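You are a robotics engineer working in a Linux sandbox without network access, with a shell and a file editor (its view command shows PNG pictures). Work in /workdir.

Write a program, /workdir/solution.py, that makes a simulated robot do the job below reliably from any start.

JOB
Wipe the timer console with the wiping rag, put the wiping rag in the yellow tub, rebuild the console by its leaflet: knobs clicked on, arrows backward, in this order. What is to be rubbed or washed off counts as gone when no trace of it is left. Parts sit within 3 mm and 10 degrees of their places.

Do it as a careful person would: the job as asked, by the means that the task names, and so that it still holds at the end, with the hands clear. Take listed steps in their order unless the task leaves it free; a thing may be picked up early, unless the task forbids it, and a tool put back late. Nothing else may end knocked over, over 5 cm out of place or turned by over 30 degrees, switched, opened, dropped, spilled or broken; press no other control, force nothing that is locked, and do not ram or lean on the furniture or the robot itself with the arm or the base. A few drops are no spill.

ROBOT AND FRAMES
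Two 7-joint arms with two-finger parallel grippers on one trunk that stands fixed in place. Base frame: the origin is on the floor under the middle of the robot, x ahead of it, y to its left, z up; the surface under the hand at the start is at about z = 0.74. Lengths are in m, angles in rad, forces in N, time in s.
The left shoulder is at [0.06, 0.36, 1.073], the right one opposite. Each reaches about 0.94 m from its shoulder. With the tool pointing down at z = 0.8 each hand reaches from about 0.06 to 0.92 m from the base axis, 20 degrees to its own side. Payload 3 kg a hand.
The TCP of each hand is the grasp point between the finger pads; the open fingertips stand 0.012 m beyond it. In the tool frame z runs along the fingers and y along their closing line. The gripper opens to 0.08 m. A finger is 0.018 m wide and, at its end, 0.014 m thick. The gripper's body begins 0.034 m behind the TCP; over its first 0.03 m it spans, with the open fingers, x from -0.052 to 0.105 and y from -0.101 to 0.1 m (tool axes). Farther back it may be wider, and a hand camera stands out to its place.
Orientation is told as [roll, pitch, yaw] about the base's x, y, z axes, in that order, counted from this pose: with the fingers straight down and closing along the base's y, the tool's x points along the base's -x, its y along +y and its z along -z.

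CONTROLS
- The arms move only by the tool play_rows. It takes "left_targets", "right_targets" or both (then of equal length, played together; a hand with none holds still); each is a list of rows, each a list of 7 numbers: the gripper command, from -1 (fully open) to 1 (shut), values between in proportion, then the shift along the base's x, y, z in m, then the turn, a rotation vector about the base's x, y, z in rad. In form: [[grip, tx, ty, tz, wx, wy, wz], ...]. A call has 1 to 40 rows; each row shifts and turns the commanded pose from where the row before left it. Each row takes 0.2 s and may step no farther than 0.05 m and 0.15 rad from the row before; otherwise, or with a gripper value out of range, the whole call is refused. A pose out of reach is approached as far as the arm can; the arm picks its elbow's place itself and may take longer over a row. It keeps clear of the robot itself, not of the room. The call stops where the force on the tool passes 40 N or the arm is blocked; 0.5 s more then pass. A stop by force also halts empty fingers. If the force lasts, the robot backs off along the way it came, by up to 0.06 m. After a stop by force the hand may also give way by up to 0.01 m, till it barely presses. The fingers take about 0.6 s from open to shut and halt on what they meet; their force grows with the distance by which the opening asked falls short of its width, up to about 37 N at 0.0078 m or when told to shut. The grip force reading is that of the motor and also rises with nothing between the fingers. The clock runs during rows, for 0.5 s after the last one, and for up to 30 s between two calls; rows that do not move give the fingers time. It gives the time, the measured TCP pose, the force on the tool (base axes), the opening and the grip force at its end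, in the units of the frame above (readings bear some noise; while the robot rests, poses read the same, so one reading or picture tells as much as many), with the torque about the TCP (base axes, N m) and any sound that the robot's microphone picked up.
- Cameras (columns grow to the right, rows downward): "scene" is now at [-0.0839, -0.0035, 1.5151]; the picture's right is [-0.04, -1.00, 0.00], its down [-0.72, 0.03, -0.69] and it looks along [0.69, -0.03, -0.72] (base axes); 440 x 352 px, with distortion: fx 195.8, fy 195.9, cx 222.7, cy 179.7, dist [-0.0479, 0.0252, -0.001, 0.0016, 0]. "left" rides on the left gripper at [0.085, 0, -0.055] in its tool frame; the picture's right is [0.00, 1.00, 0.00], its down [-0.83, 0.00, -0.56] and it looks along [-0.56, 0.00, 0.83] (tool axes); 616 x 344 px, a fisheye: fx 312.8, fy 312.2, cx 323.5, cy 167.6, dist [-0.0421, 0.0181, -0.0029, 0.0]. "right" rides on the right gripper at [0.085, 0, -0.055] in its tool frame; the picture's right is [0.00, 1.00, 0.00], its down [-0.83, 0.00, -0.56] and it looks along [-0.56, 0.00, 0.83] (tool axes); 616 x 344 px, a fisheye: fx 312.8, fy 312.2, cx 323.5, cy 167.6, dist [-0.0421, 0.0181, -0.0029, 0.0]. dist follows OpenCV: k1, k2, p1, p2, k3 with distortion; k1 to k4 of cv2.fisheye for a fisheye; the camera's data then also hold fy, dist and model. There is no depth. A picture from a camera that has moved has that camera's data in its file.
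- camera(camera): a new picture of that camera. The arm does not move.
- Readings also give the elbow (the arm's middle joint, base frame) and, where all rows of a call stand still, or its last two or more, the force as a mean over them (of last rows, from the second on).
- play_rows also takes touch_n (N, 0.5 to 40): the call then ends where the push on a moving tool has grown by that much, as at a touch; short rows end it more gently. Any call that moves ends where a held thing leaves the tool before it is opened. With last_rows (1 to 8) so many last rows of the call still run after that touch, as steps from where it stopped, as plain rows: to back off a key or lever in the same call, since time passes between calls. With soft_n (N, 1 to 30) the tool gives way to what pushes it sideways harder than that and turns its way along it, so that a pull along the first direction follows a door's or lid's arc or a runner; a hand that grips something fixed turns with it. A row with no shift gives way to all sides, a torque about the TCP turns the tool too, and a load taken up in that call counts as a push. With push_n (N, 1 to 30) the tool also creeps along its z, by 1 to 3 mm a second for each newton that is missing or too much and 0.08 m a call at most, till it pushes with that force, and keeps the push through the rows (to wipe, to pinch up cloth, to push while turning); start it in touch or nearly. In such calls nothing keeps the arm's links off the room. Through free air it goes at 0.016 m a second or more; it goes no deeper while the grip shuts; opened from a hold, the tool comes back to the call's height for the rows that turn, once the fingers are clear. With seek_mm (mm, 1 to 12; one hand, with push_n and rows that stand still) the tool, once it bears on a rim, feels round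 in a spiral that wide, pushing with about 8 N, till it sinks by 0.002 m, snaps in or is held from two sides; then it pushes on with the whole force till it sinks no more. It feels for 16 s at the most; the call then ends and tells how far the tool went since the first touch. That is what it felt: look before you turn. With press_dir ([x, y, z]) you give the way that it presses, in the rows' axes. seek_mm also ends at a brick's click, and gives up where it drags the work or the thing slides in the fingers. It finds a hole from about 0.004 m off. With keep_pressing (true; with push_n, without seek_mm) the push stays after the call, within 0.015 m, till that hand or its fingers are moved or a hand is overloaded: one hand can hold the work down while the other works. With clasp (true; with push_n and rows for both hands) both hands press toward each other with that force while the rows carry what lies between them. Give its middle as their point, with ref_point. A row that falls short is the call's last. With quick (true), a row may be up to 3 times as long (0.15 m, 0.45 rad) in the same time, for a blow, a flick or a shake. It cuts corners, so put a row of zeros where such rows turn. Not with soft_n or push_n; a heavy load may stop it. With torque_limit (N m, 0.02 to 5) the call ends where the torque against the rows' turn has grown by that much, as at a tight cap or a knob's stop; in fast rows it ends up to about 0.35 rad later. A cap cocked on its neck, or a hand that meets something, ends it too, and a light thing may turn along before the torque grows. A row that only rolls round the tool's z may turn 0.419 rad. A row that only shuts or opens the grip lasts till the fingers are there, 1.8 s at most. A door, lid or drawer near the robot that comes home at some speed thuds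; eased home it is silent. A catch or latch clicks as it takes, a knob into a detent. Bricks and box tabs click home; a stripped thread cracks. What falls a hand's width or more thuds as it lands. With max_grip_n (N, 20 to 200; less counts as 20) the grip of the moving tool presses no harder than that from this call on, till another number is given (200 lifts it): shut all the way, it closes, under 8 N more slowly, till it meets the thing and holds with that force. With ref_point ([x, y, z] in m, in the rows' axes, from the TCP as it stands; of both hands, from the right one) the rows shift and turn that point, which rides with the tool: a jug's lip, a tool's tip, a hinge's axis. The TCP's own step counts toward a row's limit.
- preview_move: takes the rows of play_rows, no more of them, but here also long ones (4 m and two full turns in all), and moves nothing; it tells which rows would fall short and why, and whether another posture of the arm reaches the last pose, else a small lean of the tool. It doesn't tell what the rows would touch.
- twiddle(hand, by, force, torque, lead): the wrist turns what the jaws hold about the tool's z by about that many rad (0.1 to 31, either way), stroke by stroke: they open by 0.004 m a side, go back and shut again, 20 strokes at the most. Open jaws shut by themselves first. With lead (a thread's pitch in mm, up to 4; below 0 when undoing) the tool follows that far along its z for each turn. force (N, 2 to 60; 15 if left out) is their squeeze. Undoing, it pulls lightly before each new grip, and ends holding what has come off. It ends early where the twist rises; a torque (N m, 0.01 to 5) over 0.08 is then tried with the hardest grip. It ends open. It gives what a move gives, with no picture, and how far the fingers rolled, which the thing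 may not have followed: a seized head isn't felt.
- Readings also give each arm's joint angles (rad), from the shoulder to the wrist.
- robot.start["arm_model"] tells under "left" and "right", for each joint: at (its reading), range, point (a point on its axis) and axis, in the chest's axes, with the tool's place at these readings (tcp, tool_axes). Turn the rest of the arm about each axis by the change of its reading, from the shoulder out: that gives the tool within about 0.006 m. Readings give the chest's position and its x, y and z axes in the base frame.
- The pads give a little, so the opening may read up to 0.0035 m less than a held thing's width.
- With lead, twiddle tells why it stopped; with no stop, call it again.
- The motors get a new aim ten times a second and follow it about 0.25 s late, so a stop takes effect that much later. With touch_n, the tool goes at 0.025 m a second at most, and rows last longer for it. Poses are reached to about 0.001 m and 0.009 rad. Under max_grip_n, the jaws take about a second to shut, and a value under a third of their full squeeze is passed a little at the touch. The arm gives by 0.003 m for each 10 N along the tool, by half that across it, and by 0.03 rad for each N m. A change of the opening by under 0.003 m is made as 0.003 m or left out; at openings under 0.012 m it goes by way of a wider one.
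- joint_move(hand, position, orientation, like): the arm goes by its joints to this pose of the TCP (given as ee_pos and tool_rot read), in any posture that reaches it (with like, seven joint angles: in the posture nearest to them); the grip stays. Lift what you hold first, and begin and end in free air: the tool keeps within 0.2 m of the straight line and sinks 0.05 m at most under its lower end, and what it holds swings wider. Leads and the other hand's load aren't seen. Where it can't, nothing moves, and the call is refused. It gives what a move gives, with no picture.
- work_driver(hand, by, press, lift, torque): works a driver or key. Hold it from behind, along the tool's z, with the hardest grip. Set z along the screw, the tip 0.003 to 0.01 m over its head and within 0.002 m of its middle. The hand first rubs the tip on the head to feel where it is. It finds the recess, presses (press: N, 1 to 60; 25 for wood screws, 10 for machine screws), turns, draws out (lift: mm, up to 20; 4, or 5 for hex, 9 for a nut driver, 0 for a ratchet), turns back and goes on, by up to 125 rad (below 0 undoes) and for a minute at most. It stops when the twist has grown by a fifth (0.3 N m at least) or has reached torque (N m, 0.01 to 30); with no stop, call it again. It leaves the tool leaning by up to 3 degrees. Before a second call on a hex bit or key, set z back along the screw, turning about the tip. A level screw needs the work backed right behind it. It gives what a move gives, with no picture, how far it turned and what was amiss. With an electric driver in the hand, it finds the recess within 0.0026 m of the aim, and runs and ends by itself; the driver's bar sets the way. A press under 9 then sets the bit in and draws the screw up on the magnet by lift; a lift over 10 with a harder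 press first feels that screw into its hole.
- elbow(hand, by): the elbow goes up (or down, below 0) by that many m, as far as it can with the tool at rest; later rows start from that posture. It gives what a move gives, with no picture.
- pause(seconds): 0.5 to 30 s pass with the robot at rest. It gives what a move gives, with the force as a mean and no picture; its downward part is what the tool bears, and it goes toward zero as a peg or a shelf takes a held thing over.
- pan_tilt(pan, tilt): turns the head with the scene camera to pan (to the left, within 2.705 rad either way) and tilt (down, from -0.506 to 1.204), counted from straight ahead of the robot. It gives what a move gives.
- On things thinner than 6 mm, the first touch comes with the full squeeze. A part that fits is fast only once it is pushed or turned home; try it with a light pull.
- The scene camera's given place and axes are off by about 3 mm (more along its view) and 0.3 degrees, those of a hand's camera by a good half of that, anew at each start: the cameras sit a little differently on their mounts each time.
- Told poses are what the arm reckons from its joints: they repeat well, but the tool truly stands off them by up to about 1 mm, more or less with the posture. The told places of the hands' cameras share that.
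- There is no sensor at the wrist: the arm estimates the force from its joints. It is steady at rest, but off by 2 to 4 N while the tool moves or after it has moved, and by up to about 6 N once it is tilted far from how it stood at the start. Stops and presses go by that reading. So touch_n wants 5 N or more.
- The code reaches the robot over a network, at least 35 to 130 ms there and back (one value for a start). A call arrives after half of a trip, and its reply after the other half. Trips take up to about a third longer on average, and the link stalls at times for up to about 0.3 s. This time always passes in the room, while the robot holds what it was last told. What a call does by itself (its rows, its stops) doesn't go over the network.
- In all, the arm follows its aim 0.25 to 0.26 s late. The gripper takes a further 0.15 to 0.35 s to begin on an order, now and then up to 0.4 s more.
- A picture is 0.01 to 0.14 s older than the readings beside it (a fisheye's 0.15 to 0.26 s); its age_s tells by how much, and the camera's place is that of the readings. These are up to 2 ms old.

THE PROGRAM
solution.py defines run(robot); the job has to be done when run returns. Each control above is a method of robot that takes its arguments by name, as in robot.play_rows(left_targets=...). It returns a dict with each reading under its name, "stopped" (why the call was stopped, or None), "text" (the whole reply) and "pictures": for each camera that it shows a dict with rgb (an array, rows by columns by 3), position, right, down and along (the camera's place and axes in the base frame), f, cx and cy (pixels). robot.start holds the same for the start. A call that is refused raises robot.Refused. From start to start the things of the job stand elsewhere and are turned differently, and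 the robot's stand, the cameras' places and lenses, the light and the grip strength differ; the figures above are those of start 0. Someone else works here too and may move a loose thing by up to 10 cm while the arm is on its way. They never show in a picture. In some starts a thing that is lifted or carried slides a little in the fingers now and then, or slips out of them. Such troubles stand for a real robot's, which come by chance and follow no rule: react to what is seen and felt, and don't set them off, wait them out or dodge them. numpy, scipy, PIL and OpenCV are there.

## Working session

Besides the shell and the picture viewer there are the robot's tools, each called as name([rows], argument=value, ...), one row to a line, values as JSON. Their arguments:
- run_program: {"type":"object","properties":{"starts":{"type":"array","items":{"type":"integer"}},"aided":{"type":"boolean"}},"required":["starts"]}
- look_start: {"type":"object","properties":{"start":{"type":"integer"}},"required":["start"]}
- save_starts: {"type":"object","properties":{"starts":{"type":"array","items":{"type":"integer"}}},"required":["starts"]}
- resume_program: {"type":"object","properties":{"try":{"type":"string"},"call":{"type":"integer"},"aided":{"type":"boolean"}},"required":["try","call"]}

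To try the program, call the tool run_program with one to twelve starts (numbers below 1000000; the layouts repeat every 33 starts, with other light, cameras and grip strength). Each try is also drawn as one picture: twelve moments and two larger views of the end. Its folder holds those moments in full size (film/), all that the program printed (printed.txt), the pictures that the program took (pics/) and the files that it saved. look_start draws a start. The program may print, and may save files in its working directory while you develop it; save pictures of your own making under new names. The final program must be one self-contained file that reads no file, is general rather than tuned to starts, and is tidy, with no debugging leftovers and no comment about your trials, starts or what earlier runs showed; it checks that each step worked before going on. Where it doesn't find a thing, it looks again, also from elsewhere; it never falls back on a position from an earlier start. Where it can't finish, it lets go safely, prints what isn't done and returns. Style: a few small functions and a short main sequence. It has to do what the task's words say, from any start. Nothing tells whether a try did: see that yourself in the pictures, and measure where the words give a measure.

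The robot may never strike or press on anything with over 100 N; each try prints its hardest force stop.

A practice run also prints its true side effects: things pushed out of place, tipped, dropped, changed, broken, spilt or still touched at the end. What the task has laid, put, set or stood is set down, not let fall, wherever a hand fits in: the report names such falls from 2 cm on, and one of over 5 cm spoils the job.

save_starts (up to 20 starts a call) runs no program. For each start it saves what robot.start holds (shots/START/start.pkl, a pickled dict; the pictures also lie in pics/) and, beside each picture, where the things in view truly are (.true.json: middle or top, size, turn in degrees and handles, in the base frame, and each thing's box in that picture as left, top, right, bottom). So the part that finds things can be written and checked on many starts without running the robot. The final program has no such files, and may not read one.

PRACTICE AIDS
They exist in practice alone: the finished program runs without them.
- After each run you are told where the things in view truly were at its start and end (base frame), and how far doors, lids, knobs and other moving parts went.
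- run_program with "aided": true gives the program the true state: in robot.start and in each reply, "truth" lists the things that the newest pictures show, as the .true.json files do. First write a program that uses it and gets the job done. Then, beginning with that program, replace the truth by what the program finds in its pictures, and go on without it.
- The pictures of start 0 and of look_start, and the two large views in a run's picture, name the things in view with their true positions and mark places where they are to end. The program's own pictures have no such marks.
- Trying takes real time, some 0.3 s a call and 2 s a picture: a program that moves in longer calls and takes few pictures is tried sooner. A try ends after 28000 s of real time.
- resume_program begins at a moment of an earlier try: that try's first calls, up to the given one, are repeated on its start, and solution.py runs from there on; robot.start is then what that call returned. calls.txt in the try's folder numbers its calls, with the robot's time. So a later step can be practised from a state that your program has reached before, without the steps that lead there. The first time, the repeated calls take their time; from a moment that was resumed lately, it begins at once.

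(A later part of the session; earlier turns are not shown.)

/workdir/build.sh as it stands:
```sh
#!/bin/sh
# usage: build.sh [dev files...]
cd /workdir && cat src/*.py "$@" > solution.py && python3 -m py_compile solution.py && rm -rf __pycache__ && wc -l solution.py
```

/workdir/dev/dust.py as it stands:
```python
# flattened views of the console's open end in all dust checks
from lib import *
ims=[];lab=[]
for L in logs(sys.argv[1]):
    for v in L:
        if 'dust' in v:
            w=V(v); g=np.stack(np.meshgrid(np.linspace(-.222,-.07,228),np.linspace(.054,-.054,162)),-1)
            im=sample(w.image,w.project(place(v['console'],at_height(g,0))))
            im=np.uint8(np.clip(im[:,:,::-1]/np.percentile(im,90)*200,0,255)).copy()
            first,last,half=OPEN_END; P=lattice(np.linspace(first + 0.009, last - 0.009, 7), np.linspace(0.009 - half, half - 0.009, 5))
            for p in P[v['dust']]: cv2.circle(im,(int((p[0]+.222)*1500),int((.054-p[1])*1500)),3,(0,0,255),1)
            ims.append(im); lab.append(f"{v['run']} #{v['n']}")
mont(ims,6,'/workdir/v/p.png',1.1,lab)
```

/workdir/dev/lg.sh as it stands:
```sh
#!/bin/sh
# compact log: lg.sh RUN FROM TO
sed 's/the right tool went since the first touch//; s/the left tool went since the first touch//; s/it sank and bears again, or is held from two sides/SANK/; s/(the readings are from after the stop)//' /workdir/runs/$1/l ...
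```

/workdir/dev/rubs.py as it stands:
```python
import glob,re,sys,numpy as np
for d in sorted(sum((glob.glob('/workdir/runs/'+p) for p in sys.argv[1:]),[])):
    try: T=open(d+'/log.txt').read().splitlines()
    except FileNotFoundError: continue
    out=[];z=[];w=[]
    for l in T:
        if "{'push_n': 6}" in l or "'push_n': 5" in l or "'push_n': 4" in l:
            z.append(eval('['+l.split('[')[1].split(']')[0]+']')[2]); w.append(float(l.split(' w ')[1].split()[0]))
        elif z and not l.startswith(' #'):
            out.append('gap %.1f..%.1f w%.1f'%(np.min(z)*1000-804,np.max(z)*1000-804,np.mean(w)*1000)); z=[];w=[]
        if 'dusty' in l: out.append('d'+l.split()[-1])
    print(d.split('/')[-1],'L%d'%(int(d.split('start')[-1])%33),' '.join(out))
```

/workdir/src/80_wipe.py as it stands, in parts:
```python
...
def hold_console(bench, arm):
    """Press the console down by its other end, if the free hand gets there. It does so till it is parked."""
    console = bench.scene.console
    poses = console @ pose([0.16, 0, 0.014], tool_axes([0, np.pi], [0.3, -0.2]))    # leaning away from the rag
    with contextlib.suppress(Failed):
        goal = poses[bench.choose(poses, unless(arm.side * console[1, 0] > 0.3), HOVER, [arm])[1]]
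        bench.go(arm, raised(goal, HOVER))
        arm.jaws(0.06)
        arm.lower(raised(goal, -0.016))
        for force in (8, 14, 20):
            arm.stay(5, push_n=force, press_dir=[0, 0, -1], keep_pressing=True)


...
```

run_program(starts=[285,219,248,281,229,226], aided=true)

```text
start 285: the program ran to its end; ended at 172 s after 87 calls; force stops 0; side effects: wiping rag is still touched; picture: runs/036_start285/film.png
truly, at the start (base frame, m): wiping rag middle [0.62, 0.522, 0.756], its own corners [[0.69, 0.497, 0.742], [0.693, 0.575, 0.755], [0.551, 0.544, 0.741], [0.644, 0.532, 0.76]], 23% lying open; timer console middle [0.497, -0.083, 0.784], turned 124.0 degrees; rag tub top [0.589, 0.325, 0.744], turned -74.0 degrees; blue dial middle [0.78, 0.057, 0.755], turned 11.0 degrees; green dial middle [0.782, 0.203, 0.753], turned -144.0 degrees; red dial middle [0.726, -0.143, 0.756], turned -173.0 degrees; timer knob middle [0.752, -0.057, 0.763], turned 54.0 degrees; timer knob middle [0.74, -0.275, 0.763], turned -10.0 degrees; timer knob middle [0.79, -0.33, 0.757], turned -48.0 degrees; yellow tub middle [0.589, 0.325, 0.767], turned -74.0 degrees; yellow t-shirt middle [0.826, 0.356, 0.775], its own corners (two of the hem, then the upper outer ends) [[0.921, 0.37, 0.742], [0.835, 0.39, 0.742], [0.749, 0.423, 0.741], [0.865, 0.269, 0.741]], the middle of its top edge [0.74, 0.306, 0.749], 22% lying open; console parts board middle [0.645, -0.1, 0.753], turned -90.0 degrees; console leaflet middle [0.934, -0.12, 0.873], turned -91.0 degrees; teal t-shirt middle [0.739, -0.508, 0.769], its own corners (two of the hem, then the upper outer ends) [[0.794, -0.492, 0.741], [0.781, -0.555, 0.741], [0.747, -0.608, 0.742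], [0.694, -0.492, 0.741]], the middle of its top edge [0.744, -0.562, 0.767], 21% lying open
truly, at the end (base frame, m): wiping rag middle [0.616, -0.589, 1.045], its own corners [[0.603, -0.597, 1.022], [0.622, -0.626, 1.016], [0.61, -0.589, 1.039], [0.586, -0.603, 1.067]], 11% lying open; timer console middle [0.495, -0.085, 0.784], turned 125.0 degrees; rag tub top [0.589, 0.325, 0.744], turned -74.0 degrees; blue dial middle [0.78, 0.057, 0.755], turned 11.0 degrees; green dial middle [0.782, 0.203, 0.753], turned -144.0 degrees; red dial middle [0.726, -0.143, 0.756], turned -173.0 degrees; timer knob middle [0.752, -0.057, 0.763], turned 54.0 degrees; timer knob middle [0.74, -0.275, 0.763], turned -10.0 degrees; timer knob middle [0.79, -0.331, 0.757], turned -48.0 degrees; console parts board middle [0.645, -0.1, 0.753], turned -90.0 degrees; teal t-shirt middle [0.739, -0.508, 0.769], its own corners (two of the hem, then the upper outer ends) [[0.794, -0.492, 0.741], [0.781, -0.555, 0.741], [0.747, -0.608, 0.742], [0.694, -0.492, 0.741]], the middle of its top edge [0.744, -0.562, 0.767], 21% lying open; console leaflet middle [0.934, -0.12, 0.873], turned -91.0 degrees
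loose True 0.4320540156361052
[87] calls 87 pictures 10 lowest elbow 1.1791 q1 0.801 cpu 8

start 219: the program ran to its end; ended at 173 s after 91 calls; force stops 1, the hardest at 40 N; side effects: wiping rag is still touched; picture: runs/036_start219/film.png
truly, at the start (base frame, m): wiping rag middle [0.62, 0.522, 0.756], its own corners [[0.69, 0.497, 0.742], [0.693, 0.575, 0.755], [0.551, 0.544, 0.741], [0.644, 0.532, 0.76]], 23% lying open; timer console middle [0.497, -0.083, 0.784], turned 124.0 degrees; rag tub top [0.589, 0.325, 0.744], turned -74.0 degrees; blue dial middle [0.78, 0.057, 0.755], turned 11.0 degrees; green dial middle [0.782, 0.203, 0.753], turned -144.0 degrees; red dial middle [0.726, -0.143, 0.756], turned -173.0 degrees; timer knob middle [0.752, -0.057, 0.763], turned 54.0 degrees; timer knob middle [0.74, -0.275, 0.763], turned -10.0 degrees; timer knob middle [0.79, -0.33, 0.757], turned -48.0 degrees; yellow tub middle [0.589, 0.325, 0.767], turned -74.0 degrees; yellow t-shirt middle [0.826, 0.356, 0.775], its own corners (two of the hem, then the upper outer ends) [[0.921, 0.37, 0.742], [0.835, 0.39, 0.742], [0.749, 0.423, 0.741], [0.865, 0.269, 0.741]], the middle of its top edge [0.74, 0.306, 0.749], 22% lying open; console parts board middle [0.645, -0.1, 0.753], turned -90.0 degrees; teal t-shirt middle [0.739, -0.508, 0.769], its own corners (two of the hem, then the upper outer ends) [[0.794, -0.492, 0.741], [0.781, -0.555, 0.741], [0.747, -0.608, 0.742], [0.694, -0.492, 0.741]], the middle of its top edge [0.744, -0.562, 0.767], 21% lying open
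truly, at the end (base frame, m): wiping rag middle [0.597, -0.594, 1.045], its own corners [[0.565, -0.626, 1.024], [0.51, -0.58, 1.019], [0.567, -0.632, 0.992], [0.567, -0.58, 1.064]], 11% lying open; timer console middle [0.495, -0.084, 0.784], turned 125.0 degrees; rag tub top [0.589, 0.325, 0.744], turned -74.0 degrees; blue dial middle [0.78, 0.057, 0.755], turned 11.0 degrees; green dial middle [0.782, 0.203, 0.753], turned -144.0 degrees; red dial middle [0.726, -0.143, 0.756], turned -173.0 degrees; timer knob middle [0.752, -0.057, 0.763], turned 54.0 degrees; timer knob middle [0.74, -0.275, 0.763], turned -10.0 degrees; timer knob middle [0.79, -0.33, 0.757], turned -48.0 degrees; console parts board middle [0.645, -0.1, 0.753], turned -90.0 degrees; teal t-shirt middle [0.739, -0.508, 0.769], its own corners (two of the hem, then the upper outer ends) [[0.794, -0.492, 0.741], [0.781, -0.555, 0.741], [0.747, -0.608, 0.742], [0.694, -0.492, 0.741]], the middle of its top edge [0.744, -0.562, 0.767], 21% lying open; console leaflet middle [0.934, -0.12, 0.873], turned -91.0 degrees
loose True 0.4286530903894248
[91] calls 91 pictures 11 lowest elbow 1.1741 q1 0.801 cpu 9

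start 248: the program ran to its end; ended at 176 s after 88 calls; force stops 0; side effects: wiping rag is still touched; picture: runs/036_start248/film.png
truly, at the start (base frame, m): wiping rag middle [0.62, 0.422, 0.756], its own corners [[0.69, 0.397, 0.742], [0.693, 0.475, 0.755], [0.551, 0.444, 0.741], [0.644, 0.431, 0.76]], 23% lying open; timer console middle [0.52, -0.186, 0.785], turned 114.0 degrees; rag tub top [0.597, 0.227, 0.744], turned -81.0 degrees; blue dial middle [0.731, -0.067, 0.756], turned 2.0 degrees; green dial middle [0.768, 0.092, 0.756], turned 131.0 degrees; red dial middle [0.755, -0.208, 0.756], turned -21.0 degrees; timer knob middle [0.703, -0.126, 0.763], turned 175.0 degrees; timer knob middle [0.747, -0.293, 0.763], turned -8.0 degrees; timer knob middle [0.786, -0.446, 0.758], turned -28.0 degrees; yellow tub middle [0.597, 0.227, 0.767], turned -81.0 degrees; yellow t-shirt middle [0.826, 0.256, 0.775], its own corners (two of the hem, then the upper outer ends) [[0.922, 0.27, 0.742], [0.835, 0.29, 0.742], [0.75, 0.323, 0.741], [0.865, 0.169, 0.741]], the middle of its top edge [0.74, 0.206, 0.749], 22% lying open; teal t-shirt middle [0.739, -0.608, 0.769], its own corners (two of the hem, then the upper outer ends) [[0.793, -0.592, 0.741], [0.781, -0.655, 0.741], [0.747, -0.708, 0.742], [0.694, -0.592, 0.741]], the middle of its top edge [0.744, -0.662, 0.767], 21% lying open; console parts board middle [0.645, -0.2, 0.753], turned -90.0 degrees
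truly, at the end (base frame, m): wiping rag middle [0.604, -0.708, 1.032], its own corners [[0.575, -0.751, 0.986], [0.567, -0.743, 0.985], [0.634, -0.671, 0.996], [0.583, -0.719, 1.059]], 10% lying open; timer console middle [0.523, -0.187, 0.785], turned 113.0 degrees; blue dial middle [0.731, -0.067, 0.756], turned 2.0 degrees; green dial middle [0.771, 0.094, 0.755], turned 131.0 degrees; red dial middle [0.755, -0.208, 0.756], turned -21.0 degrees; timer knob middle [0.703, -0.126, 0.763], turned 175.0 degrees; timer knob middle [0.747, -0.293, 0.763], turned -8.0 degrees; timer knob middle [0.786, -0.447, 0.758], turned -27.0 degrees; console parts board middle [0.645, -0.2, 0.753], turned -90.0 degrees; teal t-shirt middle [0.739, -0.608, 0.769], its own corners (two of the hem, then the upper outer ends) [[0.793, -0.592, 0.741], [0.781, -0.655, 0.741], [0.747, -0.708, 0.742], [0.694, -0.592, 0.741]], the middle of its top edge [0.744, -0.662, 0.767], 21% lying open; console leaflet middle [0.923, -0.205, 0.873], turned -91.0 degrees
truly, parts that move: door turns from 0 (shut) to 100 (open) degrees: 0 at the start, 0 to 0 on the way, 0 at the end
loose True 0.5677327647476901
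[88] calls 88 pictures 10 lowest elbow 1.162 q1 1.065 cpu 8

start 281: the program ran to its end; ended at 185 s after 94 calls; force stops 0; side effects: wiping rag is still touched; picture: runs/036_start281/film.png
truly, at the start (base frame, m): wiping rag middle [0.62, 0.422, 0.756], its own corners [[0.69, 0.397, 0.742], [0.693, 0.475, 0.755], [0.551, 0.444, 0.741], [0.644, 0.432, 0.76]], 23% lying open; timer console middle [0.52, -0.186, 0.785], turned 114.0 degrees; rag tub top [0.597, 0.228, 0.744], turned -81.0 degrees; blue dial middle [0.731, -0.067, 0.756], turned 2.0 degrees; green dial middle [0.768, 0.093, 0.756], turned 131.0 degrees; red dial middle [0.755, -0.208, 0.756], turned -21.0 degrees; timer knob middle [0.703, -0.126, 0.763], turned 175.0 degrees; timer knob middle [0.747, -0.293, 0.763], turned -8.0 degrees; timer knob middle [0.786, -0.446, 0.758], turned -28.0 degrees; yellow tub middle [0.597, 0.228, 0.767], turned -81.0 degrees; console parts board middle [0.645, -0.2, 0.753], turned -90.0 degrees
truly, at the end (base frame, m): wiping rag middle [0.614, -0.71, 1.04], its own corners [[0.588, -0.74, 0.994], [0.601, -0.754, 1.002], [0.625, -0.675, 0.988], [0.588, -0.728, 1.065]], 10% lying open; timer console middle [0.524, -0.185, 0.785], turned 113.0 degrees; blue dial middle [0.732, -0.067, 0.756], turned 2.0 degrees; green dial middle [0.771, 0.094, 0.755], turned 131.0 degrees; red dial middle [0.756, -0.208, 0.756], turned -21.0 degrees; timer knob middle [0.704, -0.126, 0.763], turned 175.0 degrees; timer knob middle [0.748, -0.293, 0.763], turned -8.0 degrees; timer knob middle [0.787, -0.446, 0.758], turned -27.0 degrees; console parts board middle [0.646, -0.2, 0.753], turned -90.0 degrees; teal t-shirt middle [0.739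, -0.608, 0.769], its own corners (two of the hem, then the upper outer ends) [[0.794, -0.592, 0.741], [0.781, -0.655, 0.741], [0.747, -0.708, 0.742], [0.694, -0.592, 0.741]], the middle of its top edge [0.744, -0.662, 0.767], 21% lying open; console leaflet middle [0.923, -0.205, 0.873], turned -91.0 degrees
truly, parts that move: door turns from 0 (shut) to 100 (open) degrees: 0 at the start, 0 to 0 on the way, 0 at the end
loose True 0.5826877975978964
[94] calls 94 pictures 12 lowest elbow 1.1728 q1 0.902 cpu 10

start 229: the program ran to its end; ended at 144 s after 74 calls; force stops 0; side effects: wiping rag is still touched; picture: runs/036_start229/film.png
truly, at the start (base frame, m): wiping rag middle [0.72, 0.372, 0.756], its own corners [[0.79, 0.347, 0.742], [0.793, 0.425, 0.755], [0.651, 0.394, 0.741], [0.744, 0.381, 0.76]], 23% lying open; timer console middle [0.69, -0.25, 0.785], turned -90.0 degrees; rag tub top [0.686, 0.165, 0.744], turned -83.0 degrees; blue dial middle [0.832, -0.156, 0.756], turned 95.0 degrees; green dial middle [0.862, 0.007, 0.756], turned -65.0 degrees; red dial middle [0.863, -0.365, 0.756], turned -28.0 degrees; timer knob middle [0.893, -0.224, 0.751], turned 84.0 degrees; timer knob middle [0.831, -0.46, 0.763], turned 47.0 degrees; timer knob middle [0.753, -0.545, 0.763], turned 140.0 degrees; yellow tub middle [0.686, 0.165, 0.767], turned -83.0 degrees; console parts board middle [0.745, -0.25, 0.753], turned -90.0 degrees
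truly, at the end (base frame, m): wiping rag middle [0.608, -0.475, 1.036], its own corners [[0.567, -0.453, 0.992], [0.559, -0.421, 1.027], [0.612, -0.481, 0.985], [0.594, -0.48, 1.068]], 11% lying open; timer console middle [0.69, -0.25, 0.785], turned -90.0 degrees; rag tub top [0.686, 0.165, 0.744], turned -83.0 degrees; blue dial middle [0.832, -0.156, 0.756], turned 95.0 degrees; green dial middle [0.862, 0.007, 0.756], turned -65.0 degrees; red dial middle [0.863, -0.365, 0.756], turned -28.0 degrees; timer knob middle [0.893, -0.224, 0.751], turned 84.0 degrees; timer knob middle [0.831, -0.46, 0.763], turned 47.0 degrees; timer knob middle [0.753, -0.545, 0.763], turned 140.0 degrees; console parts board middle [0.745, -0.25, 0.753], turned -90.0 degrees; yellow tub middle [0.686, 0.165, 0.767], turned -83.0 degrees; console leaflet middle [1.02, -0.25, 0.873], turned -90.0 degrees; teal t-shirt middle [0.839, -0.658, 0.769], its own corners (two of the hem, then the upper outer ends) [[0.893, -0.642, 0.741], [0.881, -0.705, 0.741], [0.847, -0.758, 0.742], [0.794, -0.642, 0.741]], the middle of its top edge [0.844, -0.712, 0.767], 21% lying open; yellow t-shirt middle [0.926, 0.206, 0.775], its own corners (two of the hem, then the upper outer ends) [[1.022, 0.22, 0.742], [0.935, 0.24, 0.742], [0.85, 0.273, 0.741], [0.965, 0.119, 0.741]], the middle of its top edge [0.84, 0.156, 0.749], 22% lying open
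truly, parts that move: door turns from 0 (shut) to 100 (open) degrees: 0 at the start, 0 to 0 on the way, 0 at the end
loose False 1.0
[74] calls 74 pictures 9 lowest elbow 1.186 q1 0.585 cpu 7

start 226: the program ran to its end; ended at 108 s after 59 calls; force stops 0; side effects: wiping rag is still touched; picture: runs/036_start226/film.png
truly, at the start (base frame, m): wiping rag middle [0.62, 0.472, 0.756], its own corners [[0.69, 0.447, 0.742], [0.693, 0.525, 0.755], [0.551, 0.494, 0.741], [0.644, 0.482, 0.76]], 23% lying open; timer console middle [0.59, -0.15, 0.785], turned -90.0 degrees; rag tub top [0.575, 0.259, 0.744], turned -84.0 degrees; blue dial middle [0.766, -0.008, 0.756], turned -85.0 degrees; green dial middle [0.848, 0.161, 0.744], turned 45.0 degrees; red dial middle [0.866, -0.426, 0.744], turned -152.0 degrees; timer knob middle [0.689, -0.064, 0.763], turned -119.0 degrees; timer knob middle [0.687, -0.246, 0.763], turned -138.0 degrees; timer knob middle [0.729, -0.41, 0.763], turned -101.0 degrees; console parts board middle [0.645, -0.15, 0.753], turned -90.0 degrees; yellow tub middle [0.575, 0.259, 0.767], turned -84.0 degrees; yellow t-shirt middle [0.826, 0.306, 0.775], its own corners (two of the hem, then the upper outer ends) [[0.921, 0.32, 0.742], [0.835, 0.34, 0.742], [0.749, 0.373, 0.741], [0.865, 0.219, 0.741]], the middle of its top edge [0.74, 0.256, 0.749], 22% lying open; console leaflet middle [0.927, -0.136, 0.873], turned -88.0 degrees; teal t-shirt middle [0.739, -0.558, 0.769], its own corners (two of the hem, then the upper outer ends) [[0.794, -0.542, 0.741], [0.781, -0.605, 0.741], [0.747, -0.658, 0.742], [0.694, -0.542, 0.741]], the middle of its top edge [0.744, -0.612, 0.767], 21% lying open
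truly, at the end (base frame, m): wiping rag middle [0.613, 0.39, 1.017], its own corners [[0.662, 0.375, 0.925], [0.651, 0.442, 1.016], [0.597, 0.403, 0.934], [0.621, 0.398, 1.065]], 14% lying open; timer console middle [0.59, -0.15, 0.785], turned -90.0 degrees; rag tub top [0.575, 0.259, 0.744], turned -84.0 degrees; blue dial middle [0.766, -0.008, 0.756], turned -85.0 degrees; green dial middle [0.848, 0.161, 0.744], turned 45.0 degrees; red dial middle [0.866, -0.426, 0.744], turned -152.0 degrees; timer knob middle [0.689, -0.064, 0.763], turned -119.0 degrees; timer knob middle [0.687, -0.246, 0.763], turned -138.0 degrees; timer knob middle [0.729, -0.41, 0.763], turned -101.0 degrees; console parts board middle [0.645, -0.15, 0.753], turned -90.0 degrees; yellow tub middle [0.575, 0.259, 0.767], turned -84.0 degrees; yellow t-shirt middle [0.826, 0.306, 0.775], its own corners (two of the hem, then the upper outer ends) [[0.921, 0.32, 0.742], [0.835, 0.34, 0.742], [0.749, 0.373, 0.741], [0.865, 0.219, 0.741]], the middle of its top edge [0.74, 0.256, 0.749], 22% lying open; console leaflet middle [0.927, -0.136, 0.873], turned -88.0 degrees
loose False 1.0
[59] calls 59 pictures 8 lowest elbow 1.2211 q1 0.51 cpu 7
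```

```bash
cd /workdir; python3 dev/rubs.py '036*'; python3 dev/sum.py '036*'; for r in 036_start219 036_start281; do echo; dev/lg.sh $r 40 240 220 | grep -v "'push_n': 6"; done; cd dev; python3 dust.py '036*'
```

```text
036_start219 L21 gap 5.7..11.8 w7.7 d0
036_start226 L28 gap 5.7..6.9 w5.3 d9 d0
036_start229 L31 gap 4.1..4.7 w7.9 d0
036_start248 L17 gap 6.9..9.6 w7.2 d1 d2
036_start281 L17 gap 6.9..10.4 w6.8 d2 d2
036_start285 L21 gap 6.2..15.1 w8.2 d2 d5
036_start219 L21 #27 ragl0.0082 clingF #45 ragr0.0077 #54 STOP40 d0
036_start226 L28 #21 ragl0.0061 d9 d0
036_start229 L31 #21 ragl0.0061 clingF #39 ragr0.0079 d0
036_start248 L17 #21 ragl0.0068 clingF #39 ragr0.0074 d1 d2
036_start281 L17 #27 ragl0.0061 clingF #45 ragr0.0068 d2 d2
036_start285 L21 #20 ragl0.0082 clingF #38 ragr0.0086 d2 d5

 #44 t78 r {'touch_n': 6} [0.4107, -0.2594, 0.7572] F [0.5, 0.0, 4.2] w 0.0801 TOUCH
#45 GRIP right rag [0.4111, -0.2597, 0.7576] yaw 45 pitch 0 roll -0 w 0.0077 slant 180
 #51 t94 l {'touch_n': 8} [0.4057, 0.0482, 0.799] F [-1.8, 0.0, -1.0] w 0.06 TOUCH
 #52 t96 l {'push_n': 8, 'keep_pressing': True} [0.4057, 0.0482, 0.7989] F [-1.4, -0.3, 3.3] w 0.06 
 #53 t97 l {'push_n': 14, 'keep_pressing': True} [0.4057, 0.0483, 0.7989] F [-5.4, 3.7, 14.5] w 0.06 
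 #54 t99 l {'push_n': 20, 'keep_pressing': True} [0.4056, 0.0483, 0.7991] F [-2.2, -0.4, -0.5] w 0.06 the force on the tool passed its limit at 40 N 
 #56 t105 r {'touch_n': 6} [0.5797, -0.2098, 0.8139] F [-0.8, -1.4, 5.0] w 0.0077 TOUCH
#91 console [0.393] [0.495, -0.082, 0.791] yaw 125 tilt 4 | err [-0.5, 1.8, -0.1] yaw -0 truetilt 3
#91 dusty 0
#91 tub [] None
calls 91 pictures 11 lowest elbow 1.1741 q1 0.801 cpu 9

 #44 t79 r {'touch_n': 6} [0.3905, 0.1712, 0.7556] F [-0.5, -0.6, 2.7] w 0.0799 TOUCH
#45 GRIP right rag [0.3903, 0.1714, 0.7559] yaw 120 pitch 0 roll 0 w 0.0068 slant 180
 #51 t97 l {'touch_n': 8} [0.4529, -0.0389, 0.8042] F [-0.5, 2.0, 2.8] w 0.0598 TOUCH
 #52 t98 l {'push_n': 8, 'keep_pressing': True} [0.4523, -0.039, 0.803] F [-3.9, 2.3, 8.7] w 0.0595 
 #53 t100 l {'push_n': 14, 'keep_pressing': True} [0.4522, -0.0392, 0.8026] F [-3.8, 3.8, 13.6] w 0.0595 
 #54 t102 l {'push_n': 20, 'keep_pressing': True} [0.4521, -0.0391, 0.8023] F [-6.4, 4.8, 19.5] w 0.0595 
 #56 t107 r {'touch_n': 6} [0.5803, -0.32, 0.8156] F [-1.3, 1.1, 3.7] w 0.0068 TOUCH
#91 console [0.172] [0.525, -0.184, 0.792] yaw 113 tilt 0 | err [1.5, 1.4, 0.0] yaw -0 truetilt 0
#91 dusty 2
#94 console [0.267] [0.526, -0.187, 0.792] yaw 113 tilt 0 | err [1.6, -1.6, 0.0] yaw -0 truetilt 0
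#94 dusty 2
#94 tub [] None
calls 94 pictures 12 lowest elbow 1.1728 q1 0.902 cpu 10
```

View /workdir/v/p.png

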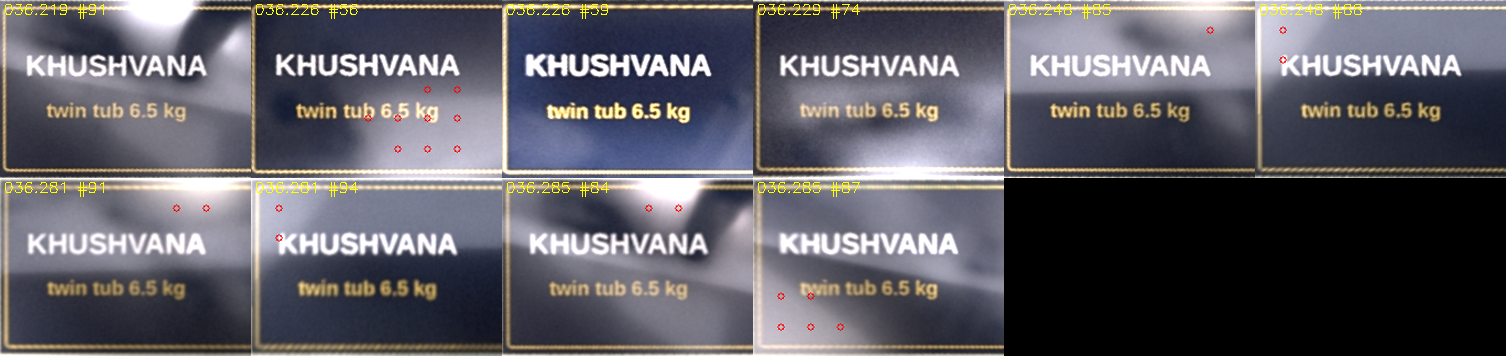

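```bash
cd /workdir; sed -i 's/for force in (8, 14, 20):/for force in (8, 14):/' src/80_wipe.py; ./build.sh dev/hook.py
```

```text
1481 solution.py
```

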